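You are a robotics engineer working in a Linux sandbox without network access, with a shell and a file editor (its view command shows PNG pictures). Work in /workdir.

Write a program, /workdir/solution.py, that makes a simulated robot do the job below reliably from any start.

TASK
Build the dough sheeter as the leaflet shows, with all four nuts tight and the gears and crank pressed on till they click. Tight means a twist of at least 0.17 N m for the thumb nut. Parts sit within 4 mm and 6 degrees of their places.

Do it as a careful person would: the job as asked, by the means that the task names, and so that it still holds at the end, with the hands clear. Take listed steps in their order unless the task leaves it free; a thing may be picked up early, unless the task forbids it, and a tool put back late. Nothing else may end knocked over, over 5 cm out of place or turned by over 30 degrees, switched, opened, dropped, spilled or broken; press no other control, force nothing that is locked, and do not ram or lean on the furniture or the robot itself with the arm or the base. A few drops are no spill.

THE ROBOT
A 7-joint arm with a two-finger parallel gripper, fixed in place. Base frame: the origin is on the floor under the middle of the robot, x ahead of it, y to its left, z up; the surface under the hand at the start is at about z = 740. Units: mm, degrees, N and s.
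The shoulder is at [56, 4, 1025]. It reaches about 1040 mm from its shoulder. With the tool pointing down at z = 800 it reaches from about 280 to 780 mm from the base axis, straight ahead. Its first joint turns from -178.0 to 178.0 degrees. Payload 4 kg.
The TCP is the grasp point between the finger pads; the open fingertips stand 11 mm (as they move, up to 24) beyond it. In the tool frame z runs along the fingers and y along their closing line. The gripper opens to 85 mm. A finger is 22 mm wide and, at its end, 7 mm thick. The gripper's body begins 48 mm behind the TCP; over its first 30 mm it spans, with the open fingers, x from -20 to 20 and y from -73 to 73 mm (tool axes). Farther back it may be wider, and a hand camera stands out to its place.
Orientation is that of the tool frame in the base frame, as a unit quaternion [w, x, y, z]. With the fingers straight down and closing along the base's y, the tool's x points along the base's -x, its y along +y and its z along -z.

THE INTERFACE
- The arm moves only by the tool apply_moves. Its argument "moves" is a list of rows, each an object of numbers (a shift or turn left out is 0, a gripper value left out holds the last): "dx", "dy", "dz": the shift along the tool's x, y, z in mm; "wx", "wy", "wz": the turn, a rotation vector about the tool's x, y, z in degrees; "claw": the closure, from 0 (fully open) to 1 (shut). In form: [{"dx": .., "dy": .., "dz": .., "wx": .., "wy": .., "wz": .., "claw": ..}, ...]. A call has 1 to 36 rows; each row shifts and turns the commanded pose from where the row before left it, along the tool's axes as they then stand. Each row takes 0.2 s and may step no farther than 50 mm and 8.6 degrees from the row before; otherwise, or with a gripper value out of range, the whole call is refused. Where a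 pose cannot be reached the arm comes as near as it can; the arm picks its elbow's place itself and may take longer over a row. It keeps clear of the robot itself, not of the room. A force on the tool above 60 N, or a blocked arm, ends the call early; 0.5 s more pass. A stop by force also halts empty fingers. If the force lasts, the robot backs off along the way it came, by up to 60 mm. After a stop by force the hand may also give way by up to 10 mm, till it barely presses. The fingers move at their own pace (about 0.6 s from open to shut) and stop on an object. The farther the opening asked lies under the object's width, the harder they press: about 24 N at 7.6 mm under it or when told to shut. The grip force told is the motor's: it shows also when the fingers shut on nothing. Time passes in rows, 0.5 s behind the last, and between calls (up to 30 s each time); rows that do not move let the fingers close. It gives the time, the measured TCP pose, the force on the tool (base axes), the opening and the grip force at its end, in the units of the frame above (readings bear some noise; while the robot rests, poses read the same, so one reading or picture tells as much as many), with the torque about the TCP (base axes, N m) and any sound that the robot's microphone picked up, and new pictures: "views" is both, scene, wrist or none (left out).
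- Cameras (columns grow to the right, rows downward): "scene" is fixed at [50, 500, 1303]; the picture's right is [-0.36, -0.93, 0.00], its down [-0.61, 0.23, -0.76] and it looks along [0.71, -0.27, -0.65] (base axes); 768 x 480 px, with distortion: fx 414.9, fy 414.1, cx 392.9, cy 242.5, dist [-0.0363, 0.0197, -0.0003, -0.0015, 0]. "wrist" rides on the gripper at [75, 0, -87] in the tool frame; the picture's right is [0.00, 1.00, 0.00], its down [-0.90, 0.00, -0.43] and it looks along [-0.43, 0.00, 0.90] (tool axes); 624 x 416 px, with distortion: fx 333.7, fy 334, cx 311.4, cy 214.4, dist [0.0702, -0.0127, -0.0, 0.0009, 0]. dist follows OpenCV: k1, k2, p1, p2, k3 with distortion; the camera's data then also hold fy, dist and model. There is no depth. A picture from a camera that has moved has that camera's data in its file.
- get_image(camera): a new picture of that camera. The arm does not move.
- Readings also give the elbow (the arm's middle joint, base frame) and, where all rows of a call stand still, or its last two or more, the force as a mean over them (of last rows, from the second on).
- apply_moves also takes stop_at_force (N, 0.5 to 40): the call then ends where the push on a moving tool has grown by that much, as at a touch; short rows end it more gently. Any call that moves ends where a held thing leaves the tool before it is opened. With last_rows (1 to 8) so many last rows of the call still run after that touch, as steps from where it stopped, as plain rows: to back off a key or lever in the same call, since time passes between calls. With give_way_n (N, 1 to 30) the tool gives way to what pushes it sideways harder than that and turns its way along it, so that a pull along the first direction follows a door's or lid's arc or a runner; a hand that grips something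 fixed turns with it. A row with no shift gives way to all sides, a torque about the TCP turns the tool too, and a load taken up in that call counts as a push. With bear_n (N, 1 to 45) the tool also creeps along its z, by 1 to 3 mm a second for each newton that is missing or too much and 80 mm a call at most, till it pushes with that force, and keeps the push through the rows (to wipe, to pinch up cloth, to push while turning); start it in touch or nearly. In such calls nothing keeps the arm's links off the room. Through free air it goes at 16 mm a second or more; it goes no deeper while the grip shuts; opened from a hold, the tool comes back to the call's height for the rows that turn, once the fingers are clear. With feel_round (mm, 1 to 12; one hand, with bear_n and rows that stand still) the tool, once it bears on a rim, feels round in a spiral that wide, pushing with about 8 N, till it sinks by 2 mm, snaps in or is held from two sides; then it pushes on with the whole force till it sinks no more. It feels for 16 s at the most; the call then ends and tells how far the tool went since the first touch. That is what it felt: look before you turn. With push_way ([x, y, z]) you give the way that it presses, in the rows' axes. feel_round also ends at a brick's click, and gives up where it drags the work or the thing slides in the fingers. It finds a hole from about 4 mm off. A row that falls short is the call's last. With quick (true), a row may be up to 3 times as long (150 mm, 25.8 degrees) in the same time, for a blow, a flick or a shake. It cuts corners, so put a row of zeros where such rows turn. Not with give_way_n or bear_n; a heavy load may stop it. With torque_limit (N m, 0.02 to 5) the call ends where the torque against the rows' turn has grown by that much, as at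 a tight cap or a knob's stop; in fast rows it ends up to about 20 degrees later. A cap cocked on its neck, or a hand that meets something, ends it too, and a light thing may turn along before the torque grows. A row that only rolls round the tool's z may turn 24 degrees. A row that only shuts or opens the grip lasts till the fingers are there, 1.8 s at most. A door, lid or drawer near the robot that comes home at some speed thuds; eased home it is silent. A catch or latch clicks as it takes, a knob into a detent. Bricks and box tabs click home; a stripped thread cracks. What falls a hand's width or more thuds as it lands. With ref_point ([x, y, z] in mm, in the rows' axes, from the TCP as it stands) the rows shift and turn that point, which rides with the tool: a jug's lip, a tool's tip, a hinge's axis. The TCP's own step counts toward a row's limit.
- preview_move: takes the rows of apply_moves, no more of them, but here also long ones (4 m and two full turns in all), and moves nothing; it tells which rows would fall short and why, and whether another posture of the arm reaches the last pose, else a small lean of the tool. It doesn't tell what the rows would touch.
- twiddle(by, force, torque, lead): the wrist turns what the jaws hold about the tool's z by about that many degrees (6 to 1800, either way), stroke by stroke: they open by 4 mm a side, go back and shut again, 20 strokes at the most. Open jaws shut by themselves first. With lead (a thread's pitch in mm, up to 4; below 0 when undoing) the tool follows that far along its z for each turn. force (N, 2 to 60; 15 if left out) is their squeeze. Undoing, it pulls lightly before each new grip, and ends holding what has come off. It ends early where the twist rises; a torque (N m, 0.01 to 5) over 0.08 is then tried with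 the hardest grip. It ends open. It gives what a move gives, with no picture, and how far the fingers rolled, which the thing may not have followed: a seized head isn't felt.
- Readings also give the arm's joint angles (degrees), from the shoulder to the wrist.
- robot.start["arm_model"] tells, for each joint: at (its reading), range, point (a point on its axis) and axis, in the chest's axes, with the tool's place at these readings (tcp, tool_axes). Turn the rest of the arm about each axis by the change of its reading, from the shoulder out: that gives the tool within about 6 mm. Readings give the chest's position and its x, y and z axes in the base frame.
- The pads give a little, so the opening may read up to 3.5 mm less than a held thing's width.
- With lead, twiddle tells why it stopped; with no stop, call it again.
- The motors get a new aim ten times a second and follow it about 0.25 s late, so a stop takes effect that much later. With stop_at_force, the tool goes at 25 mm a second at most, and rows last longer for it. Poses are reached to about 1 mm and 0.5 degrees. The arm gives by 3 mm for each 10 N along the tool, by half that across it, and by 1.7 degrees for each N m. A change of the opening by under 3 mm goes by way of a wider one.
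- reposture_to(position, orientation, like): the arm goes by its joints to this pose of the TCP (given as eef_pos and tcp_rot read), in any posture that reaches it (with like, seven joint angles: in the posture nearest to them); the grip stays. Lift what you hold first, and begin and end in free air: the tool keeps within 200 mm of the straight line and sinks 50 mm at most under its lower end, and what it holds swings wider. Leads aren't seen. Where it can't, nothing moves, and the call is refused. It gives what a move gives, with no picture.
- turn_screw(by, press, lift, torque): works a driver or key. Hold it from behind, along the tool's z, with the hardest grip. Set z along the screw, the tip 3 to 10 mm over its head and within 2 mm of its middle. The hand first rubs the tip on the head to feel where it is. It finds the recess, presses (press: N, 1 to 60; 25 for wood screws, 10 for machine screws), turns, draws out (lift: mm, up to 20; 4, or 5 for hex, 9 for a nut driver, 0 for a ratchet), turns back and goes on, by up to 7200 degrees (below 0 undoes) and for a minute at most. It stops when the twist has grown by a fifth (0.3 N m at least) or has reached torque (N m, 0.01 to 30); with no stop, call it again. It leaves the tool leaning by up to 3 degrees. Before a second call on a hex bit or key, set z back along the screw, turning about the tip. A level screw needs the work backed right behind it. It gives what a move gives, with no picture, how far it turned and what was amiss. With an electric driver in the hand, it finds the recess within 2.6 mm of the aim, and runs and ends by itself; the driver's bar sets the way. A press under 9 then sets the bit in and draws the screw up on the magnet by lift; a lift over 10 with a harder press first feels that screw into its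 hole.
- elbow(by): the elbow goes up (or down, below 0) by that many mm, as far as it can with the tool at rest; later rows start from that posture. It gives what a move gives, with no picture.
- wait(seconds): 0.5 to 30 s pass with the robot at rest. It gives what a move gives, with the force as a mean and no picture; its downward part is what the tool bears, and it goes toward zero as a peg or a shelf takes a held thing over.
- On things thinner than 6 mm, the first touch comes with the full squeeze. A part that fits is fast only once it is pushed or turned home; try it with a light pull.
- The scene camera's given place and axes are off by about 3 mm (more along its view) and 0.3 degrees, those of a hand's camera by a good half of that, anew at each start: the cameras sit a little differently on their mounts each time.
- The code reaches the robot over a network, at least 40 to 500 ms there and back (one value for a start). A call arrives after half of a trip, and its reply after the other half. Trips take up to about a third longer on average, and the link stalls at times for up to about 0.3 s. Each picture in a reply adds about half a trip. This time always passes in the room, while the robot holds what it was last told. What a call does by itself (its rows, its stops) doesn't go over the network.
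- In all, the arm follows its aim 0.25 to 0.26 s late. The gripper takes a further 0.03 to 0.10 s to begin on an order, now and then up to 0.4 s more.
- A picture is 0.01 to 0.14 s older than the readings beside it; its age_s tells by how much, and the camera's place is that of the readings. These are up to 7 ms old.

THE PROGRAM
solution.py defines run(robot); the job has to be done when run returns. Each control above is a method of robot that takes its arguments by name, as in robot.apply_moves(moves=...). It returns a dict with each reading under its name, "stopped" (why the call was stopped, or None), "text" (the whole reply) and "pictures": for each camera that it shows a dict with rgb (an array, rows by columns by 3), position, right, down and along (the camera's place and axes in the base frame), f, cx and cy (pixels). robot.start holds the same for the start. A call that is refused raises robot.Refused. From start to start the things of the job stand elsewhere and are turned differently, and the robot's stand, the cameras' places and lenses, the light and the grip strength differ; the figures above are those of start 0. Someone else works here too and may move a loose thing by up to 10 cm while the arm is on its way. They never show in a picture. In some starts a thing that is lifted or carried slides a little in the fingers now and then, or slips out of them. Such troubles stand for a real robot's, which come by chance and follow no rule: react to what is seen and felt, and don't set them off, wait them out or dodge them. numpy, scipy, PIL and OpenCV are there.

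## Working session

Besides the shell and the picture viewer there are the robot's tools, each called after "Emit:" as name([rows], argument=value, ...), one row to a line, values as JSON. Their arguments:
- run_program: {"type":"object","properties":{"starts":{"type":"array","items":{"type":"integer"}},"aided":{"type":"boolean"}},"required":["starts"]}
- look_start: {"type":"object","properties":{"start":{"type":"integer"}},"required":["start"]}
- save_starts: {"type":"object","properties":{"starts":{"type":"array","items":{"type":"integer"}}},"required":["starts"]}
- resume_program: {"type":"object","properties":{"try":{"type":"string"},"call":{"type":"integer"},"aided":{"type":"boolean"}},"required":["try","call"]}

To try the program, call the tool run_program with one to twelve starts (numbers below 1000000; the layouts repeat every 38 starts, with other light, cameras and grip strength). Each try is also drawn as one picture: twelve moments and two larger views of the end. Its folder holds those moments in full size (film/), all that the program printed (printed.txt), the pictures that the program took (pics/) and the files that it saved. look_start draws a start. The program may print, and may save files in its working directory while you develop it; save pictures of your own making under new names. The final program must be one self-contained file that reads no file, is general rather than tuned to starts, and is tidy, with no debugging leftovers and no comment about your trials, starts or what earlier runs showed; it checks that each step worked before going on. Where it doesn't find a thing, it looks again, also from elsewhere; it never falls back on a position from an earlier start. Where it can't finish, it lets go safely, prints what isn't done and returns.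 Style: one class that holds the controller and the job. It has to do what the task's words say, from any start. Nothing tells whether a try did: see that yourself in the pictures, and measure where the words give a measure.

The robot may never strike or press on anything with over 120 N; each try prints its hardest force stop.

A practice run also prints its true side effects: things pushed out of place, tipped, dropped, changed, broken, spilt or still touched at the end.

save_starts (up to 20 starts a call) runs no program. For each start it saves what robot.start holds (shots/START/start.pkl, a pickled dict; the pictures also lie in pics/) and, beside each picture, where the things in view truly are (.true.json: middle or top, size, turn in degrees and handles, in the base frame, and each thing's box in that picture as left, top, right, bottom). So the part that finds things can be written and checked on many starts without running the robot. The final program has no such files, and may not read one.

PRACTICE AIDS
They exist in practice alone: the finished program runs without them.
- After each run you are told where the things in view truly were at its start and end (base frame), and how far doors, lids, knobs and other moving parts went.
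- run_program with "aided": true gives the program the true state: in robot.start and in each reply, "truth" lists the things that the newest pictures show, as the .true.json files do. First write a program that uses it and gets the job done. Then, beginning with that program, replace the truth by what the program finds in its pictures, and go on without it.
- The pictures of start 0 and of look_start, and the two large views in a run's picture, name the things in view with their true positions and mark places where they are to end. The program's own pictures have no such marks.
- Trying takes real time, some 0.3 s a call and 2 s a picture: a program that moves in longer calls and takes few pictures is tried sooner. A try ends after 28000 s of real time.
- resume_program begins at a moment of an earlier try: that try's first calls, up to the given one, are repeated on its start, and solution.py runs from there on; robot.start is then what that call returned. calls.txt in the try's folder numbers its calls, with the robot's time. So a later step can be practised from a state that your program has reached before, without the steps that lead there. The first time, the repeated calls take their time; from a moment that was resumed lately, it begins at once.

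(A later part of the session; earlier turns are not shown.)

```bash
cd /workdir && ls -la . src tmp runs | head -150 && wc -l src/*.py
```

```text
.:
total 76
drwxr-xr-x  8 agent agent 4096 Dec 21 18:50 .
drwxr-xr-x 22 root  root  4096 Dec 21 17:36 ..
-rw-r--r--  1 agent agent 2086 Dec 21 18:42 dev.py
-rw-r--r--  1 agent agent  986 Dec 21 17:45 geo.py
-rw-r--r--  1 agent agent 1260 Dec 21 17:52 kin.py
-rw-r--r--  1 agent agent 2107 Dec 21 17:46 lib0.py
-rw-r--r--  1 agent agent 2152 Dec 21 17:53 lib1.py
-rw-r--r--  1 agent agent  854 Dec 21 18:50 make.py
drwxr-xr-x  2 agent agent 4096 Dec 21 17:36 pics
drwxr-xr-x 22 agent agent 4096 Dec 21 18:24 runs
drwxr-xr-x 40 agent agent 4096 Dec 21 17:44 shots
-rw-r--r--  1 agent agent 6329 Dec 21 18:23 solution.py
drwxr-xr-x  2 agent agent 4096 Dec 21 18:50 src
drwxr-xr-x  3 agent agent 4096 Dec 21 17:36 start0
drwxr-xr-x  2 agent agent 4096 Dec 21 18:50 tmp
-rw-r--r--  1 agent agent  515 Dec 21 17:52 vis.py

runs:
total 88
drwxr-xr-x 22 agent agent 4096 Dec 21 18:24 .
drwxr-xr-x  8 agent agent 4096 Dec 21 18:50 ..
drwxr-xr-x  3 agent agent 4096 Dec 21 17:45 003_start8
drwxr-xr-x  4 agent agent 4096 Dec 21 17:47 004_start8
drwxr-xr-x  4 agent agent 4096 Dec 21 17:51 005_start8
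drwxr-xr-x  4 agent agent 4096 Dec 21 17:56 006_start8
drwxr-xr-x  4 agent agent 4096 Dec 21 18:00 007_start8
drwxr-xr-x  4 agent agent 4096 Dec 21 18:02 008_start0
drwxr-xr-x  4 agent agent 4096 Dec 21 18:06 009_start0
drwxr-xr-x  4 agent agent 4096 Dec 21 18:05 009_start11
drwxr-xr-x  4 agent agent 4096 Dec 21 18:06 009_start12
drwxr-xr-x  4 agent agent 4096 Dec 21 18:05 009_start13
drwxr-xr-x  4 agent agent 4096 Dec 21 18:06 009_start14
drwxr-xr-x  4 agent agent 4096 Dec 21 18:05 009_start2
drwxr-xr-x  4 agent agent 4096 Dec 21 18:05 009_start26
drwxr-xr-x  4 agent agent 4096 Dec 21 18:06 009_start29
drwxr-xr-x  4 agent agent 4096 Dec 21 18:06 009_start31
drwxr-xr-x  4 agent agent 4096 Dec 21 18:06 009_start35
drwxr-xr-x  4 agent agent 4096 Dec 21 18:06 009_start4
drwxr-xr-x  4 agent agent 4096 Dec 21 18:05 009_start5
drwxr-xr-x  4 agent agent 4096 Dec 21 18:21 010_start8
drwxr-xr-x  4 agent agent 4096 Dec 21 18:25 011_start26

src:
total 88
drwxr-xr-x 2 agent agent  4096 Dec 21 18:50 .
drwxr-xr-x 8 agent agent  4096 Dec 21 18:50 ..
-rw-r--r-- 1 agent agent   532 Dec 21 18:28 0_head.py
-rw-r--r-- 1 agent agent  8826 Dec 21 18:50 a_geom.py
-rw-r--r-- 1 agent agent  7829 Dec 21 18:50 b_parts.py
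-rw-r--r-- 1 agent agent 16298 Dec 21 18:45 c_see.py
-rw-r--r-- 1 agent agent  9271 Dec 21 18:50 d_arm.py
-rw-r--r-- 1 agent agent  7258 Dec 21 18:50 e_look.py
-rw-r--r-- 1 agent agent 13076 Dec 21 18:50 f_job.py
-rw-r--r-- 1 agent agent  2826 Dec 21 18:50 z_dev.py

tmp:
total 26088
drwxr-xr-x 2 agent agent    4096 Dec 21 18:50 .
drwxr-xr-x 8 agent agent    4096 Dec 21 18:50 ..
-rw-r--r-- 1 agent agent  627366 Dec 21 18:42 a.png
-rw-r--r-- 1 agent agent 1275480 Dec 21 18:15 b.png
-rw-r--r-- 1 agent agent     858 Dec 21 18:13 d2.py
-rw-r--r-- 1 agent agent     703 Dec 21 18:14 d3.py
-rw-r--r-- 1 agent agent     905 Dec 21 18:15 d4.py
-rw-r--r-- 1 agent agent     182 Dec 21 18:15 d5.py
-rw-r--r-- 1 agent agent     627 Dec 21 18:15 d6.py
-rw-r--r-- 1 agent agent    1342 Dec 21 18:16 d7.py
-rw-r--r-- 1 agent agent    3469 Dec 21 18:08 dims.py
-rw-r--r-- 1 agent agent    1737 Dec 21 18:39 f1.py
-rw-r--r-- 1 agent agent    4099 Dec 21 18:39 got0.pkl
-rw-r--r-- 1 agent agent    4282 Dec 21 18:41 got11.pkl
-rw-r--r-- 1 agent agent    4282 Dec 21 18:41 got12.pkl
-rw-r--r-- 1 agent agent    4282 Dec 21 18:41 got13.pkl
-rw-r--r-- 1 agent agent    4282 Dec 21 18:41 got14.pkl
-rw-r--r-- 1 agent agent    4282 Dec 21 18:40 got2.pkl
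-rw-r--r-- 1 agent agent    4282 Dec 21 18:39 got26.pkl
-rw-r--r-- 1 agent agent    4282 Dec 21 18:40 got29.pkl
-rw-r--r-- 1 agent agent    4282 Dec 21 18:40 got31.pkl
-rw-r--r-- 1 agent agent    4282 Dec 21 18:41 got35.pkl
-rw-r--r-- 1 agent agent    4282 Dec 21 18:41 got4.pkl
-rw-r--r-- 1 agent agent    4282 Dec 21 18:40 got5.pkl
-rw-r--r-- 1 agent agent 1474789 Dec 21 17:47 leaf0.png
-rw-r--r-- 1 agent agent 1064544 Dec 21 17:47 leaf12.png
-rw-r--r-- 1 agent agent 1496161 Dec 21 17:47 leaf4.png
-rw-r--r-- 1 agent agent 1489552 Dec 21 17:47 leaf8.png
-rw-r--r-- 1 agent agent     708 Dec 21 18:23 mosaic.py
-rw-r--r-- 1 agent agent    1437 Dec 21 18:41 o1.txt
-rw-r--r-- 1 agent agent    1331 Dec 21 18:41 o2.txt
-rw-r--r-- 1 agent agent    1506 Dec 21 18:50 plan.py
-rw-r--r-- 1 agent agent   34446 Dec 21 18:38 prof
-rw-r--r-- 1 agent agent 1233368 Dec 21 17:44 s0.png
-rw-r--r-- 1 agent agent 2836547 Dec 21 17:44 sc0.png
-rw-r--r-- 1 agent agent 2803221 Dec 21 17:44 sc12.png
-rw-r--r-- 1 agent agent 2766795 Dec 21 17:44 sc18.png
-rw-r--r-- 1 agent agent 2830820 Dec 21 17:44 sc24.png
-rw-r--r-- 1 agent agent 2821245 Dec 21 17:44 sc30.png
-rw-r--r-- 1 agent agent  941254 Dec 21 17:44 sc36.png
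-rw-r--r-- 1 agent agent 2756146 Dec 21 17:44 sc6.png
-rw-r--r-- 1 agent agent   65934 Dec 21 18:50 sol.py
-rw-r--r-- 1 agent agent    1506 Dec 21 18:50 t.py
   18 src/0_head.py
  198 src/a_geom.py
  131 src/b_parts.py
  309 src/c_see.py
  192 src/d_arm.py
  134 src/e_look.py
  249 src/f_job.py
   51 src/z_dev.py
 1282 total
```

```bash
cd /workdir && cat src/0_head.py src/a_geom.py src/b_parts.py
```

```text
"""Builds the dough sheeter of the leaflet, guided by the hand's camera and the force on the tool.

Lengths are in mm and angles in degrees; poses are 4 x 4 matrices. The sheeter's frame lies on the table under the
middle of the rollers, with x towards the gears and y away from the feed bridge.
"""
from functools import lru_cache
from itertools import product
from types import SimpleNamespace as Item

import cv2
import numpy as np
from scipy.spatial.transform import Rotation

TABLE = 740.0
X, Y, Z = np.eye(3)
BOTH = (1, -1)


def unit(v):
    v = np.asarray(v, float)
    return v / np.linalg.norm(v, axis=-1, keepdims=True)


def cross(a, b):
    return a[..., (1, 2, 0)] * b[..., (2, 0, 1)] - a[..., (2, 0, 1)] * b[..., (1, 2, 0)]


def pose(shift=(0, 0, 0), turn=(0, 0, 0)):
    """4 x 4 pose from a shift and a rotation vector in degrees."""
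    T = np.eye(4)
    T[:3, :3] = cv2.Rodrigues(np.radians(np.asarray(turn, float)))[0]
    T[:3, 3] = shift
    return T


def at(x=0.0, y=0.0, z=0.0, yaw=0.0):
    return pose((x, y, z), (0, 0, yaw))


def frame(origin, z, y):
    """Pose whose z axis is z and whose y axis lies nearest to y."""
    z = unit(z)
    x = unit(cross(np.asarray(y, float), z))
    T = np.eye(4)
    T[:3] = np.column_stack([x, cross(z, x), z, origin])
    return T


def inv(T):
    U = np.eye(4)
    U[:3, :3] = T[:3, :3].T
    U[:3, 3] = -T[:3, :3].T @ T[:3, 3]
    return U


def put(T, points):
    return np.asarray(points, float) @ T[:3, :3].T + T[:3, 3]


def turn_of(T):
    return Rotation.from_matrix(T[:3, :3]).as_rotvec(degrees=True)


def yaw_of(T):
    return np.degrees(np.arctan2(T[1, 0], T[0, 0]))


def apart(A, B):
    """Distance and angle between two poses."""
    return np.linalg.norm(A[:3, 3] - B[:3, 3]), np.linalg.norm(turn_of(inv(A) @ B))


def between(A, B, s):
    """The pose at share s of the straight way from A to B."""
    return pose(s * (B[:3, 3] - A[:3, 3])) @ A @ pose(turn=s * turn_of(inv(A) @ B))


def prism(axis, lo, hi, corners, cut=False, radius=None):
    """Convex solid: corners run anticlockwise in the two axes that follow `axis`."""
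    e = np.roll(np.eye(3), -axis, axis=0)
    ring = np.asarray(corners, float) @ e[1:]
    along = unit(np.roll(ring, -1, axis=0) - ring)
    sides = cross(along, e[0])
    return Item(axis=e[0], lo=lo, hi=hi, ring=ring, along=along, sides=sides, cut=cut, radius=radius,
                normals=np.vstack([sides, e[0], -e[0]]), offsets=np.r_[(sides * ring).sum(1), hi, -lo])


def box(x, y, z, cut=False):
    """Box from three ranges; a single number is a width about zero."""
    (x0, x1), (y0, y1), (z0, z1) = [(-r / 2, r / 2) if np.isscalar(r) else sorted(r) for r in (x, y, z)]
    return prism(2, z0, z1, [(x0, y0), (x1, y0), (x1, y1), (x0, y1)], cut)


def rod(axis, lo, hi, middle, diameter, cut=False):
    n = 12 if diameter < 11 else 24
    a = (np.arange(n) - 0.5) * 2 * np.pi / n
    corners = np.c_[np.cos(a), np.sin(a)] * diameter / 2 / np.cos(np.pi / n) + middle
    return prism(axis, lo, hi, corners, cut, diameter / 2)


def depth(shape, points):
    """Signed distance, a little short of the true one, from points to a shape (below 0 inside)."""
    d = np.maximum.reduceat(points @ shape.normals.T - shape.offsets, shape.starts, axis=1)
    outer = d[:, ~shape.cut].min(1)
    return np.maximum(outer, -d[:, shape.cut].min(1)) if shape.cut.any() else outer


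def shadowed(shape, points, eye):
    """Which points the shape hides from the eye."""
    gap = shape.offsets + shape.slack - points @ shape.normals.T
    rate = (eye - points) @ shape.normals.T
    t = gap / np.where(np.abs(rate) < 1e-9, 1e-9, rate)
    enter = np.maximum.reduceat(np.where(rate < -1e-9, t, 0), shape.starts, axis=1).clip(0)
    leave = np.minimum.reduceat(np.where(rate >= -1e-9, t, 1), shape.starts, axis=1).clip(None, 1)
    hit = (enter < leave)[:, ~shape.cut]
    for j in np.flatnonzero(shape.cut):
        hit &= (enter[:, ~shape.cut] < enter[:, j:j + 1]) | (leave[:, ~shape.cut] > leave[:, j:j + 1])
    return hit.any(1)


def spread(a, b, step):
    n = max(1, round(np.linalg.norm(b - a) / step))
    return a + (np.arange(n)[:, None] + 0.5) / n * (b - a)


def build(solids, step=2.5):
    """Shape from solids and cuts, with points along its sharp edges and points on its skin."""
    counts = [len(s.offsets) for s in solids]
    cut = np.array([s.cut for s in solids])
    shape = Item(normals=np.vstack([s.normals for s in solids]), offsets=np.concatenate([s.offsets for s in solids]),
                 starts=np.cumsum([0] + counts[:-1]), cut=cut, slack=np.repeat(np.where(cut, 0.15, -0.15), counts),
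                 rounds=np.array([(*(p + s.ring.mean(0)), *s.axis, s.radius) for s in solids if s.radius and not s.cut
                                  for p in spread(s.lo * s.axis, s.hi * s.axis, step)]).reshape(-1, 7),
                 corners=[np.vstack([s.ring + s.lo * s.axis, s.ring + s.hi * s.axis]) for s in solids if not s.cut])
    lines = []
    for s in solids:
        for i, (a, b) in enumerate(zip(s.ring, np.roll(s.ring, -1, axis=0))):
            for h in (s.lo, s.hi):
                rim = spread(a, b, 1e3 if s.radius else step) + h * s.axis
                lines.append((rim, s.along[i], s.axis, s.sides[i]))
            foot, u, v = ((a + b) / 2, s.sides[i], s.along[i]) if s.radius else (a, s.along[i], -s.along[i - 1])
            if not s.radius or i % 3 == 0:
                lines.append((spread(foot + s.lo * s.axis, foot + s.hi * s.axis, step), s.axis, u, v))
    points = np.vstack([line[0] for line in lines])
    way, u, v = [np.vstack([np.tile(line[k], (len(line[0]), 1)) for line in lines]) for k in (1, 2, 3)]
    inside = sum(depth(shape, points + 0.1 * (i * u + j * v)) < 0 for i in (1, -1) for j in (1, -1))
    first = np.zeros(len(points), bool)
    first[np.unique(points.round(1), axis=0, return_index=True)[1]] = True
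    sharp = (inside % 2 == 1) & first
    shape.points, shape.ways, shape.skin = points[sharp], way[sharp], points[(inside > 0) & (inside < 3) & first]
    shape.low, shape.high = shape.skin.min(0), shape.skin.max(0)
    shape.middle = (shape.low + shape.high) / 2
    shape.radius = np.linalg.norm(shape.skin - shape.middle, axis=1).max()
    cloud = np.random.default_rng(0).uniform(shape.low, shape.high, (2000, 3))
    shape.bulk = cloud[depth(shape, cloud) < -0.5][:300]
    return shape


def clearance(movers, things, within):
    """Least gap between two lists of (shape, pose) pairs; gaps wider than `within` are not told apart."""
    gap = within
    for a, A in movers:
        skin = put(A, a.skin)
        low, high = skin.min(0) - within, skin.max(0) + within
        for b, B in things:
            middle, half = put(B, b.middle), np.abs(B[:3, :3]) @ (b.high - b.middle)
            if (middle + half < low).any() or (middle - half > high).any():
                continue
            for solid, points in ((a, put(inv(A) @ B, b.skin)), (b, put(inv(B), skin))):
                points = points[((points > solid.low - within) & (points < solid.high + within)).all(1)]
                if len(points):
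                    gap = min(gap, depth(solid, points).min())
    return gap


def outline(shape, eye, stride=1):
    """Points and directions of the edges and round outlines that the shape shows to the eye."""
    centre, axis, radius = shape.rounds[:, :3], shape.rounds[:, 3:6], shape.rounds[:, 6:]
    out = eye - centre
    out -= axis * (out * axis).sum(1, keepdims=True)
    c = radius / np.maximum(np.linalg.norm(out, axis=1, keepdims=True), radius)
    rims = [centre + c * (c * out + side * np.sqrt(1 - c * c) * cross(axis, out)) for side in BOTH]
    points, ways = np.vstack([shape.points, *rims])[::stride], np.vstack([shape.ways, axis, axis])[::stride]
    seen = ~shadowed(shape, points, eye)
    return points[seen], ways[seen]


def project(view, q):
    """Pixels of points given in the camera's frame."""
    z = np.maximum(q[..., 2], 1.0)
    x, y = (q[..., 0] / z).clip(-1.6, 1.6), (q[..., 1] / z).clip(-1.6, 1.6)
    k1, k2, p1, p2, k3 = view.dist
    r = x * x + y * y
    s = 1 + r * (k1 + r * (k2 + r * k3))
    return np.stack([view.K[0, 0] * (x * s + 2 * p1 * x * y + p2 * (r + 2 * x * x)) + view.K[0, 2],
                     view.K[1, 1] * (y * s + p1 * (r + 2 * y * y) + 2 * p2 * x * y) + view.K[1, 2]], -1)


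def sample(image, uv):
    """Image values at pixel positions given as an array of rows by columns by two."""
    return cv2.remap(image, uv.astype(np.float32), None, cv2.INTER_LINEAR)


def trace(view, uv, normal, reach):
    """Offset along the normal, and contrast, of the picture's best edge near each pixel."""
    s = np.arange(-reach - 1.5, reach + 1.6, 0.5)
    line = uv[:, None] + s[:, None] * normal[:, None]
    side = (normal[:, ::-1] * (1, -1))[:, None]
    profile = sum(sample(view.rgb, line + k * side) for k in (-1, 0, 1)) / 3
    slope = np.linalg.norm(profile[:, 3:] - profile[:, :-3], axis=2)
    s = s[1:-2] + 0.25
    peak = (slope[:, 1:-1] >= slope[:, 2:]) & (slope[:, 1:-1] > slope[:, :-2])
    merit = peak * np.sqrt(slope[:, 1:-1]) * np.exp(-0.7 * (s[1:-1] / reach) ** 2)
    k = merit.argmax(1) + 1
    a, b, c = [slope[np.arange(len(k)), k + j] for j in (-1, 0, 1)]
    return s[k] + (0.25 * (a - c) / np.minimum(a - 2 * b + c, -1e-6)).clip(-0.3, 0.3), b * (merit.max(1) > 0)


def slider(height, seats):
    """A block that runs in a cheek's slot, with half-round seats in its top (1) or bottom (-1)."""
    return ([box(25.8, 39.7, height)] + [box(19.4, (s * 14.4, s * 19.85), height, True) for s in BOTH]
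            + [rod(0, -12.9, 12.9, (0, s * height / 2), 14, True) for s in seats])


def bores(height):
    return [rod(2, -height / 2, height / 2, (0, s * 30), 7.7, True) for s in BOTH]


def roller(end):
    return [rod(0, -67, 67, (0, 0), 40), rod(0, -98, 98, (0, 0), 12), rod(0, 98, end, (0, 0), 8)]


def gear():
    tooth = np.array([(16.5, -2, 0), (24.9, -0.7, 0), (24.9, 0.7, 0), (16.5, 2, 0)])
    return ([rod(0, -7.5, 7.5, (0, 0), 35), rod(0, -7.5, 7.5, (0, 0), 9, True)]
            + [prism(0, -7.5, 7.5, put(at(yaw=a), tooth)[:, :2]) for a in range(15, 360, 30)])


def fingertip(width):
    """How far the fingertips stand beyond the TCP."""
    return np.interp(width, (25, 42, 60, 85), (24.5, 23, 20, 11.5))


def grip(point, closing, width, bites, cost=0, pitches=range(0, 360, 10)):
    """Poses of the tool, in a thing's frame, that close across it at a point which the fingertips pass by a bite."""
    start = frame(point, cross(X if abs(closing[0]) < 0.9 else Y, closing), closing)
    return [Item(pose=start @ pose(turn=pitch * Y) @ at(z=bite - fingertip(width), yaw=flip), width=width, cost=cost + 0.7 * rank)
            for pitch in pitches for flip in (0, 180) for rank, bite in enumerate(bites)]


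def turns(axis, step, flip=None):
    """The turns about an axis, with or without a half turn about another, that leave a thing looking the same."""
    return [pose(turn=a * axis) @ pose(turn=f) for a in range(0, 360, step) for f in ([UP] if flip is None else [UP, 180 * flip])]


def kind(solids, colour, rests, grips=(), same=(np.eye(4),), spin=180, step=2.5, marks=()):
    """A kind of thing: its shape, the ways it can rest (the first is upright) and the yaw after which it repeats.

    Marks are places along its x axis that tell it from its like: there the table shows (True) or does not.
    """
    return Item(shape=build(solids, step), colour=colour, grips=grips, same=same, spin=spin, marks=marks,
                rests=[pose((0, 0, height), turn) for height, turn in rests])


def slider_kind(height, seats, colour):
    grips = grip((0, 0, height / 2 - 5), X, 25.8, (9, 6, 3)) + grip((0, 0, 0), X, 25.8, (7, 3), 3) + grip((0, 0, 0), Y, 39.7, (7, 3), 3)
    rests = [(height / 2, UP), (12.9, FLAT), (19.85, ON_END)] + [(height / 2, OVER)] * (len(seats) == 1)
    return kind(slider(height, seats), colour, rests, grips, turns(Z, 180, X if len(seats) == 2 else None), step=2)


def roller_kind(end):
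    return kind(roller(end), 'pale', [(26, UP), (20, UP)], grip((0, 0, 0), Y, 40, (10, 6)), turns(X, 10), 360, 4, [(107, False), (123, end < 123)])


def gear_kind(colour):
    grips = [g for x in (0, 3, 6) for g in grip((x, 0, 0), Y, 48.6, (12, 9, 5), x / 4)]
    return kind(gear(), colour, [(24.3, UP), (7.5, FLAT)], grips, turns(X, 30, Z))


UP, ON_END, FLAT, OVER = (0, 0, 0), (90, 0, 0), (0, 90, 0), (180, 0, 0)
KINDS = {
    'base': kind([box(210, (-112, 54.6), (0, 16))] + [box((s * 57, s * 63), (-98.7, -33.1), (5, 16), True) for s in BOTH]
                 + [rod(2, 16, 162, (s * 82, t * 30), 5.8) for s in BOTH for t in BOTH], 'grey', [(0, UP)], spin=360, step=4),
    'leaflet': kind([prism(0, -210, 210, [(0, 0), (152, 0), (152, 257), (148.5, 257)])], 'pale', [(0, UP)], spin=360, step=8),
    'rack': kind([box(130, 120, (0, 12))], None, [(0, UP)], step=6),
    'cheek': kind([box(17.7, 85.7, 120), box(17.7, 30.4, (-38, 60), True)] + bores(120), 'red',
                  [(60, UP), (9, FLAT), (43, ON_END), (60, OVER)],
                  [g for s in BOTH for g in grip((0, s * 29, 50), Y, 27.7, (14, 7)) + grip((0, s * 29, 5), Y, 27.7, (9, 5), 4)],
                  turns(Z, 180), step=3),
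    'bronze bearing': slider_kind(20, [1], 'gold'),
    'gap block': slider_kind(43, BOTH, 'blue'),
    'top bearing': slider_kind(34, [-1], 'pale'),
    'white roller': roller_kind(114),
    'steel roller': roller_kind(130),
    'cap bar': kind([box(17.7, 85.7, 16)] + bores(16), 'red', [(8, UP), (9, FLAT)], grip((0, 0, 0), X, 17.7, (5.5, 2, -1)), turns(Z, 180, X)),
    'thumb nut': kind([rod(2, -3.5, 8.5, (0, 0), 24.4), rod(2, -8.5, -3.5, (0, 0), 14), rod(2, -8.5, 8.5, (0, 0), 7.4, True)], 'dark',
                      [(8.5, UP), (12.2, FLAT), (8.5, OVER)], grip((0, 0, 2), Y, 24.4, (7, 3, 0)), turns(Z, 15), 0),
    'white gear': gear_kind('pale'),
    'black gear': gear_kind('dark'),
    'crank': kind([rod(0, -7.5, 7.5, (0, 0), 20), rod(0, 7.5, 14.7, (0, 0), 17), box((8.5, 14.7), (0, 61.5), 13),
                   rod(0, 16, 56, (58, 0), 21), rod(0, -7.5, 7.5, (0, 0), 9, True)], 'pale', [(10.3, UP), (10.3, OVER)],
                  [g for roll in range(0, 180, 15) for g in grip((29, 58, 0), put(pose(turn=roll * X), Y), 21, (7, 3), 0,
                                                                 (-30, -15, 0, 15, 30, 150, 165, 180, 195, 210))], spin=360, step=2),
    'feed bridge': kind([box((s * 58.1, s * 61.9), 63.6, 90) for s in BOTH] + [box(116.2, 63.2, (25, 28.8))], 'pale',
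                        [(45, UP), (31.8, ON_END), (45, OVER), (61.9, FLAT)],
                        [g for s in BOTH for y in (0, -8, 8) for g in grip((s * 60, y, 39), X, 3.8, (7.5, 3), abs(y) / 8)]
                        + grip((0, 0, 27), Y, 63.2, (10,), 2), turns(Z, 180), step=4),
}
KINDS['crank'].shape.bulk = KINDS['crank'].shape.bulk[KINDS['crank'].shape.bulk[:, 0] < 15]


def step(name, seat, travel, host='base', way=-Z, spins=(np.eye(4),), lean=30, short=0):
    """A part's seat in the sheeter's frame, and how far and which way it goes there from where it first meets its host.

    The tool may lean by so many degrees there, and may have to let go so many mm short of the seat.
    """
    return Item(name=name, seat=at(*seat), travel=travel, host=host, way=way, spins=spins, lean=lean, short=short, part=None)


def leaflet_steps():
    sides = (-82, 82)
    return [*(step('cheek', (x, 0, 76), 146) for x in sides),
            *(step('bronze bearing', (x, 0, 48), 98, 'cheek', short=28) for x in sides),
            step('white roller', (0, 0, 57.5), 22, 'bronze bearing'),
            *(step('gap block', (x, 0, 79.5), 78, 'cheek') for x in sides),
            step('steel roller', (0, 0, 100.5), 22, 'gap block'),
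            *(step('top bearing', (x, 0, 118), 35, 'cheek') for x in sides),
            *(step('cap bar', (x, 0, 144), 26) for x in sides),
            *(step('thumb nut', (x, y, 160.5), 10, spins=turns(Z, 30), lean=1) for x in sides for y in (-30, 30)),
            step('white gear', (106, 0, 57.5), 15.5, 'white roller', -X, lean=50),
            step('black gear', (106, 0, 100.5), 31.5, 'steel roller', -X, [pose(turn=15 * s * X) for s in BOTH], 50),
            step('crank', (121.5, 0, 100.5), 16, 'steel roller', -X, turns(X, 15)),
            step('feed bridge', (0, -65.9, 50), 11)]


@lru_cache(None)
def fingers(width):
    """Shape of the fingers and their links in the tool's frame."""
    h, tip, knuckle = width / 2, fingertip(width), 62 + width * 0.16
    link = np.float32([(h + 1, tip - 37), (8, -60), (30, -95), (knuckle, -90), (knuckle, -62), (h + 30, tip - 48), (h + 14, tip - 36)])
    return build([solid for s in BOTH for solid in (
        box(22, (s * h, s * (h + 7)), (tip - 37, tip)), box(22, (s * (h + 7), s * (h + 13.5)), (tip - 38, tip - 5)),
        prism(0, -18, 18, cv2.convexHull(link * np.float32((s, 1)))[:, 0]))], 4)


WRIST = build([box(40, 40, (-78, -48)), box(40, 84, (-100, -68)), rod(2, -150, -97, (0, 0), 76), rod(2, -330, -150, (0, 0), 92),
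               box((-52, -30), 32, (-112, -80)), box((30, 97), 28, (-114, -81)), box((30, 82), 92, (-165, -135))], 6)
```

```bash
cd /workdir && cat src/c_see.py
```

```text
def colours(rgb, wood):
    """Masks of the colours that tell the parts apart, judged against the colour of the table's wood."""
    r, g, b = cv2.split(cv2.GaussianBlur(rgb, (0, 0), 0.8) * np.float32((185, 140, 100) / wood) + 4)
    neutral = (b > 0.72 * r) & (b < 1.2 * r)
    return dict(red=(r > 1.75 * g) & (b > 0.58 * g), blue=b > 1.2 * r, gold=(b < 0.56 * g) & (r < 1.9 * g),
                pale=neutral & (g > 135), grey=neutral & (g < 190), dark=(b > 0.66 * r) & (b < 1.2 * r) & (g < 120),
                wood=(r > 1.15 * g) & (r < 1.6 * g) & (g > 1.2 * b) & (g < 1.75 * b) & (g > 50))


def bearings(view, blur):
    """For each of eight directions, where the picture has an edge across it within `blur` pixels."""
    if blur not in view.edges:
        smooth = cv2.GaussianBlur(view.rgb, (0, 0), 0.8)
        gx, gy = cv2.Sobel(smooth, -1, 1, 0), cv2.Sobel(smooth, -1, 0, 1)
        c, s = (gx * gx - gy * gy).sum(2), (2 * gx * gy).sum(2)
        size = np.hypot(c, s) + 1e-6
        strength = ((np.sqrt(size) - 20) / 70).clip(0, 1) / size
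        maps = []
        for a in np.arange(8) * np.pi / 4:
            m = cv2.dilate(np.float32(((c * np.cos(a) + s * np.sin(a) - 0.6 * size) / 0.3).clip(0, size) * strength),
                           np.ones((2 * blur - 1,) * 2))
            maps.append(np.uint8(255 * cv2.GaussianBlur(m, (0, 0), 0.5 * blur)))
        view.edges[blur] = np.array(maps)
    return view.edges[blur]


def inside(view, uv, margin=5):
    return ((uv > margin) & (uv < np.array(view.rgb.shape[1::-1]) - 1 - margin)).all(-1)


def unhidden(view, points, others):
    """Which points lie in the picture with none of the other (shape, pose) pairs before them."""
    eye = view.pose[:3, 3]
    q = put(inv(view.pose), points)
    seen = inside(view, project(view, q)) & (q[:, 2] > 20)
    rays = points - eye
    for shape, T in others:
        middle = put(T, shape.middle) - eye
        t = (rays @ middle / (rays * rays).sum(1)).clip(0, 1)
        near = seen & (np.linalg.norm(rays * t[:, None] - middle, axis=1) < shape.radius)
        if near.any():
            seen[near] = ~shadowed(shape, put(inv(T), points[near]), put(inv(T), eye))
    return seen


def edges_of(view, pieces, others):
    """Points and directions, in the room, of what the picture shows of the edges of (shape, pose) pairs."""
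    points, ways = [], []
    for i, (shape, T) in enumerate(pieces):
        p, w = outline(shape, put(inv(T), view.pose[:3, 3]))
        p = put(T, p)
        seen = unhidden(view, p, view.hand + others + pieces[:i] + pieces[i + 1:])
        points.append(p[seen])
        ways.append(w[seen] @ T[:3, :3].T)
    return np.vstack(points), np.vstack(ways)


def measure(view, points, ways, reach):
    """Per edge point: pixels to the picture's edge, a weight, and how the pixel moves across the edge with the point."""
    C = inv(view.pose)
    uv = project(view, put(C, points))
    rates = np.stack([project(view, put(C, points + 0.1 * e)) - uv for e in np.eye(3)], -1) * 10
    along = (rates @ ways[:, :, None])[:, :, 0]
    length = np.linalg.norm(along, axis=1) + 1e-9
    normal = along[:, ::-1] * (1, -1) / length[:, None]
    offset, contrast = trace(view, uv, normal, reach)
    return offset, (contrast / 25).clip(0, 1) ** 2, (normal[:, :, None] * rates).sum(1), length / np.linalg.norm(rates[:, 0], axis=1)


def solve(J, offset, weight, reach, sigma, x):
    """Robust step for parameters that stand at x and are believed to lie within sigma of zero."""
    step, prior = np.zeros(len(x)), 1 / np.square(sigma)
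    for _ in range(5):
        w = weight / (1 + ((offset - J @ step) / (0.25 * reach)) ** 2)
        step = np.linalg.solve(J.T @ (J * w[:, None]) + np.diag(prior), J.T @ (w * offset) - prior * x)
    return step


def fit(views, pieces, others, pivot, sigma, reaches=(6, 4, 3, 2, 2)):
    """Moves (shape, pose) pairs as one onto the pictures' edges, by up to about sigma along and about the pivot's axes.

    Gives the motion, the share of the edges that were found, and how much edge was in sight.
    """
    x, motion, R = np.zeros(6), np.eye(4), pivot[:3, :3]
    for i, reach in enumerate(reaches):
        if i % 3 == 0:
            since = inv(motion)
            sights = [(v, *edges_of(v, [(s, motion @ T) for s, T in pieces], others)) for v in views]
            sights = [s for s in sights if len(s[1])]
            if not sights:
                return motion, 0.0, 0
        M, rows = motion @ since, []
        for view, points, ways in sights:
            points = put(M, points)
            offset, found, rate, length = measure(view, points, ways @ M[:3, :3].T, reach)
            lever = np.radians(cross(points - put(motion, pivot[:3, 3]), rate))
            rows.append(np.c_[offset, found, length, rate @ R, lever @ R])
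        rows = np.vstack(rows)
        offset, found, length, J = rows[:, 0], rows[:, 1], rows[:, 2], rows[:, 3:]
        step = solve(J, offset, found * length, reach, sigma, x)
        x += step
        motion = pivot @ pose(x[:3], x[3:]) @ inv(pivot)
    return motion, found * np.exp(-((offset - J @ step) / 1.1) ** 2) @ length / (length.sum() + 6), length.sum()


def scan(views, shape, poses, shifts, blur):
    """The best of all given poses, each tried at all given shifts, by the directions of the pictures' edges."""
    score, count = np.zeros((2, len(poses), len(shifts)))
    for view in views:
        maps, C = bearings(view, blur), inv(view.pose)
        for i, T in enumerate(poses):
            points, ways = outline(shape, put(inv(T), view.pose[:3, 3]), 1 + len(shape.points) // 170)
            q = put(C @ T, points)
            uv = project(view, q + np.r_[np.zeros((1, 3)), C[:3, :3].T][:, None])
            along = project(view, q + ways @ (C @ T)[:3, :3].T) - uv[0]
            k = np.round(np.arctan2(-along[:, 0], along[:, 1]) * 8 / np.pi).astype(int) % 8
            uv = np.float32(uv[0] + np.tensordot(shifts, uv[1:] - uv[0], 1))
            w = cv2.remap(view.open.view(np.uint8), uv, None, cv2.INTER_NEAREST) * np.linalg.norm(along, axis=1)
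            uv[..., 1] += k * maps.shape[1]
            score[i] += (cv2.remap(maps.reshape(-1, maps.shape[2]), uv, None, cv2.INTER_NEAREST) * w).sum(1) / 255
            count[i] += w.sum(1)
    score /= count + 0.15 * count.max() + 1e-6
    i, j = np.unravel_index(score.argmax(), score.shape)
    return pose(shifts[j]) @ poses[i], score[i, j]


def share(views, colour, points, others):
    """Share of the sights of these points that show the colour."""
    hits = []
    for view in views:
        u, v = project(view, put(inv(view.pose), points[unhidden(view, points, view.hand + others)])).round().astype(int).T
        hits.append(view.colours[colour][v, u])
    hits = np.concatenate(hits)
    return (hits.sum() + 0.25) / (len(hits) + 0.5)


def likeness(views, kind, T, others):
    """How well the pictures' colours agree with a thing of this kind at this pose, from 0 to 1."""
    agreement = min(1, share(views, kind.colour, put(T, kind.shape.bulk), others) / 0.5)
    for x, bare in kind.marks:
        wood = share(views, 'wood', put(T, [(x + d, 0, 0) for d in (-3, 0, 3)]), others)
        agreement *= 1 - 0.4 * abs(wood - bare)
    return agreement


def grid(half, step):
    r = np.arange(-round(half / step), round(half / step) + 1) * step
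    return np.array([(a, b, 0) for a in r for b in r], float)


REJECTED = [] #DEV
LYING = (8, 8, 0.01, 0.01, 0.01, 10)
FLOOR = np.stack(np.meshgrid(np.arange(-200, 1150, 4.0), np.arange(-900, 1000, 4.0), [TABLE], indexing='ij'), -1)[:, :, 0]


def from_above(views, colour, height):
    """Map over FLOOR of the share of the pictures that show this colour at this height over the table."""
    hits, seen = np.zeros((2, *FLOOR.shape[:2]), np.float32)
    for view in views:
        q = put(inv(view.pose), FLOOR[::4, ::4] + height * Z)
        uv = np.float32(np.where(q[..., 2:] > 20, project(view, q), -999))
        uv = cv2.warpAffine(uv, np.float32([[4, 0, 0], [0, 4, 0]]), FLOOR.shape[1::-1], borderMode=cv2.BORDER_REPLICATE)
        hits += sample(np.float32(view.colours[colour] & view.open), uv)
        seen += sample(np.float32(view.open), uv)
    return hits / (seen + 0.2)


def peaks(cover, bulk, yaws, most):
    """Poses on the table at which the footprint of these points best matches a patch of a map over FLOOR."""
    left, top, width, height = cv2.boundingRect(np.uint8(cover > 0.2))
    if not width:
        return []
    window = np.s_[max(top - 8, 0):top + height + 8, max(left - 8, 0):left + width + 8]
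    bins = np.arange(-0.5, 0.6 + 2 * (half := int(np.abs(bulk[:, :2]).max() * 1.3 / 4) + 8)) * 4 - 4 * half
    scores = []
    for yaw in yaws:
        foot = np.float32(np.histogram2d(*put(at(yaw=yaw), bulk)[:, :2].T, bins)[0] / len(bulk))
        scores.append(cv2.filter2D(cover[window], -1, cv2.GaussianBlur(foot, (0, 0), 0.7) - 0.7 * cv2.GaussianBlur(foot, (0, 0), 4)))
    best = np.max(scores, axis=0)
    i, j = np.nonzero((best > 0.1) & (best >= cv2.dilate(best, np.ones((9, 9)))))
    return [at(*FLOOR[window][i[k], j[k]], yaws[np.argmax([s[i[k], j[k]] for s in scores])]) for k in np.argsort(-best[i, j])[:most]]


def table_top(views):
    """Map over FLOOR of the wooden table."""
    wood = cv2.morphologyEx(np.uint8(from_above(views, 'wood', 0) > 0.5), cv2.MORPH_OPEN, np.ones((3, 3)))
    rims = cv2.findContours(wood, cv2.RETR_EXTERNAL, cv2.CHAIN_APPROX_SIMPLE)[0]
    return cv2.fillConvexPoly(np.zeros_like(wood), cv2.convexHull(max(rims, key=cv2.contourArea)), 1)


def leaflet_pose(views, table):
    """The leaflet's foot is a pale strip of known length with the table before it and at both its ends."""
    pale, wood = from_above(views, 'pale', 3) * table, from_above(views, 'wood', 0)
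    offsets, best = np.pad(np.mgrid[-240:241:4, -240:241:4].transpose(1, 2, 0), ((0, 0), (0, 0), (0, 1))), (0, None)
    for yaw in range(-180, 1, 3):
        x, y, _ = np.moveaxis(put(at(yaw=-yaw), offsets), -1, 0)
        strips = ((pale, (abs(x) < 206) & (y > 0) & (y < 14)), (wood, (abs(x) < 206) & (y < 0) & (y > -14)),
                  (wood, (abs(abs(x) - 224) < 10) & (abs(y - 5) < 10)))
        score = np.prod([cv2.filter2D(m, -1, np.float32(strip / strip.sum())) for m, strip in strips], axis=0)
        if score.max() > best[0]:
            best = score.max(), at(*FLOOR.reshape(-1, 3)[score.argmax()], yaw)
    return best[1] if best[0] > 0.15 else None


def guesses(views, kind, rest, spot, yaws, others):
    """Poses, each with its merit, that a thing could have if it rests in this way near the spot, turned by one of the yaws."""
    shape = kind.shape
    middle = pose(put(rest, shape.bulk).mean(0) * (1, 1, 0))
    sight = [unhidden(v, put(spot @ rest, shape.bulk[:40]), v.hand + others).mean() / apart(v.pose, spot)[0] for v in views]
    views = [views[i] for i in np.argsort(sight)[::-1][:3] if sight[i] > 0]
    step = float(np.clip(shape.radius / 14, 2.5, 5))
    for group in yaws if views else ():
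        blur = int(np.clip(round(step * 220 / apart(views[0].pose, spot)[0]) + 1, 2, 6))
        T, score = scan(views, shape, [spot @ middle @ at(yaw=yaw) @ inv(middle) @ rest for yaw in group], grid(4 * step, step), blur)
        if score > 0.25:
            motion, found, _ = fit(views, [(shape, T)], others, pose(T[:3, 3]), LYING)
            yield found * likeness(views, kind, motion @ T, others), motion @ T


def vacant(table, things):
    """The map of the table less the ground that (shape, pose) pairs stand on."""
    table = table.copy()
    for shape, T in things:
        cv2.fillConvexPoly(table, cv2.convexHull(np.int32(((put(T, shape.skin) - FLOOR[0, 0])[:, 1::-1] / 4).round())), 0)
    return table


def discover(views, table, names, known, tumbled=False):
    """Poses of things of the named kinds on the table, apart from the known (shape, pose) pairs; the surest first."""
    found, free = [], vacant(table, known)
    for name in sorted(set(names)):
        kind = KINDS[name]
        for rest in kind.rests if tumbled else kind.rests[:1]:
            bulk, spin = put(rest, kind.shape.bulk), kind.spin if abs(rest[2, 2]) > 0.9 else 360
            if kind.shape.radius > 37:
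                yaws = [np.arange(-16, 17, 4) + turn for turn in range(0, spin, 180)]
            else:
                yaws = [np.arange(0, max(spin, 1), 9)]
            cover = from_above(views, kind.colour, np.percentile(bulk[:, 2], 75)) * free
            for spot in peaks(cover, bulk, np.arange(0, max(spin, 1), 12), 2 * names.count(name) + 6):
                found += [(merit, name, T) for merit, T in guesses(views, kind, rest, spot, yaws, known)]
    names, taken = list(names), []
    for merit, name, T in sorted(found, key=lambda f: -f[0]):
        shape = KINDS[name].shape
        clash = any((depth(other, put(inv(U) @ T, shape.bulk)) < 0).mean() > 0.08
                    for other, U in known + [(KINDS[n].shape, U) for n, U, _ in taken])
        if merit > 0.3 and name in names and not clash:
            names.remove(name)
            taken.append((name, T, merit))
        else: REJECTED.append((name, T, merit, clash)) #DEV
    return taken


def like_wood(pixels, wood):
    r, g, b = ((pixels + 1) / wood).T
    return (abs(r / g - 1) < 0.07) & (abs(b / g - 1) < 0.1) & (g > 0.4)


def wood_colour(rgb):
    """Colour of the table, which is the strongest brown in a picture of it."""
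    pixels = np.float32(rgb[::4, ::4]).reshape(-1, 3) + 1
    r, g, b = pixels.T
    brown = pixels[(r > 1.1 * g) & (r < 1.7 * g) & (g > 1.1 * b) & (g < 1.8 * b) & (g > 40)]
    wood = np.median(brown[np.argsort(brown[:, 2] / brown[:, 0])[:len(brown) // 2]], axis=0)
    for _ in range(2):
        wood = np.median(pixels[like_wood(pixels, wood)], axis=0)
    return wood


def make_view(picture, tool, width, wood):
    """A picture of the hand's camera with what is needed to measure in it; wood is the table's colour."""
    rgb, given = np.float32(picture['rgb']), np.eye(4)
    given[:3] = np.column_stack([picture[key] for key in ('right', 'down', 'along', 'position')])
    given[:3, :3] = Rotation.from_matrix(given[:3, :3]).as_matrix()
    view = Item(rgb=rgb, given=given, pose=given, dist=picture['dist'], edges={}, tool=tool, hand=[(fingers(round(width)), tool)],
                K=np.array([[picture['f'], 0, picture['cx']], [0, picture['fy'], picture['cy']], [0, 0, 1]]))
    covered = np.zeros(rgb.shape[:2], np.uint8)
    for corners in view.hand[0][0].corners:
        cv2.fillConvexPoly(covered, cv2.convexHull(np.int32(project(view, put(inv(given) @ tool, corners)))), 1)
    view.open = cv2.dilate(covered, np.ones((9, 9))) == 0
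    pixels = rgb[::4, ::4][view.open[::4, ::4]]
    wooden = pixels[like_wood(pixels, wood)]
    view.colours = colours(rgb, wood * (np.median(wooden[:, 1]) / wood[1] if len(wooden) > 500 else 1))
    return view


def calibrate(views, things):
    """The camera's true pose in its given frame, from pictures of several (shape, pose) pairs that lie on the table."""
    x, sigma = np.zeros(6 + 3 * len(things)), np.r_[2.5, 2.5, 2.5, 0.25, 0.25, 0.25, np.full(3 * len(things), 8)]
    for reach in (5, 3, 2, 2):
        moved = [(shape, pose((*d[:2], 0)) @ T @ at(yaw=d[2])) for (shape, T), d in zip(things, x[6:].reshape(-1, 3))]
        rows = []
        for view in views:
            view.pose = view.given @ pose(x[:3], x[3:6])
            for i, (shape, T) in enumerate(moved):
                if not inside(view, project(view, put(inv(view.pose) @ T, shape.bulk))).any():
                    continue
                points, ways = edges_of(view, [(shape, T)], moved[:i] + moved[i + 1:])
                if len(points):
                    offset, found, rate, length = measure(view, points, ways, reach)
                    J, R = np.zeros((len(points), len(x))), view.pose[:3, :3]
                    J[:, :6] = -np.c_[rate @ R, np.radians(cross(points - view.pose[:3, 3], rate)) @ R]
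                    J[:, 6 + 3 * i:9 + 3 * i] = np.c_[rate[:, :2], np.radians(cross(points - T[:3, 3], rate)[:, 2])]
                    rows.append(np.c_[offset, found * length, J])
        rows = np.vstack(rows)
        x += solve(rows[:, 2:], rows[:, 0], rows[:, 1], reach, sigma, x)
    return pose(x[:3], x[3:6])
```

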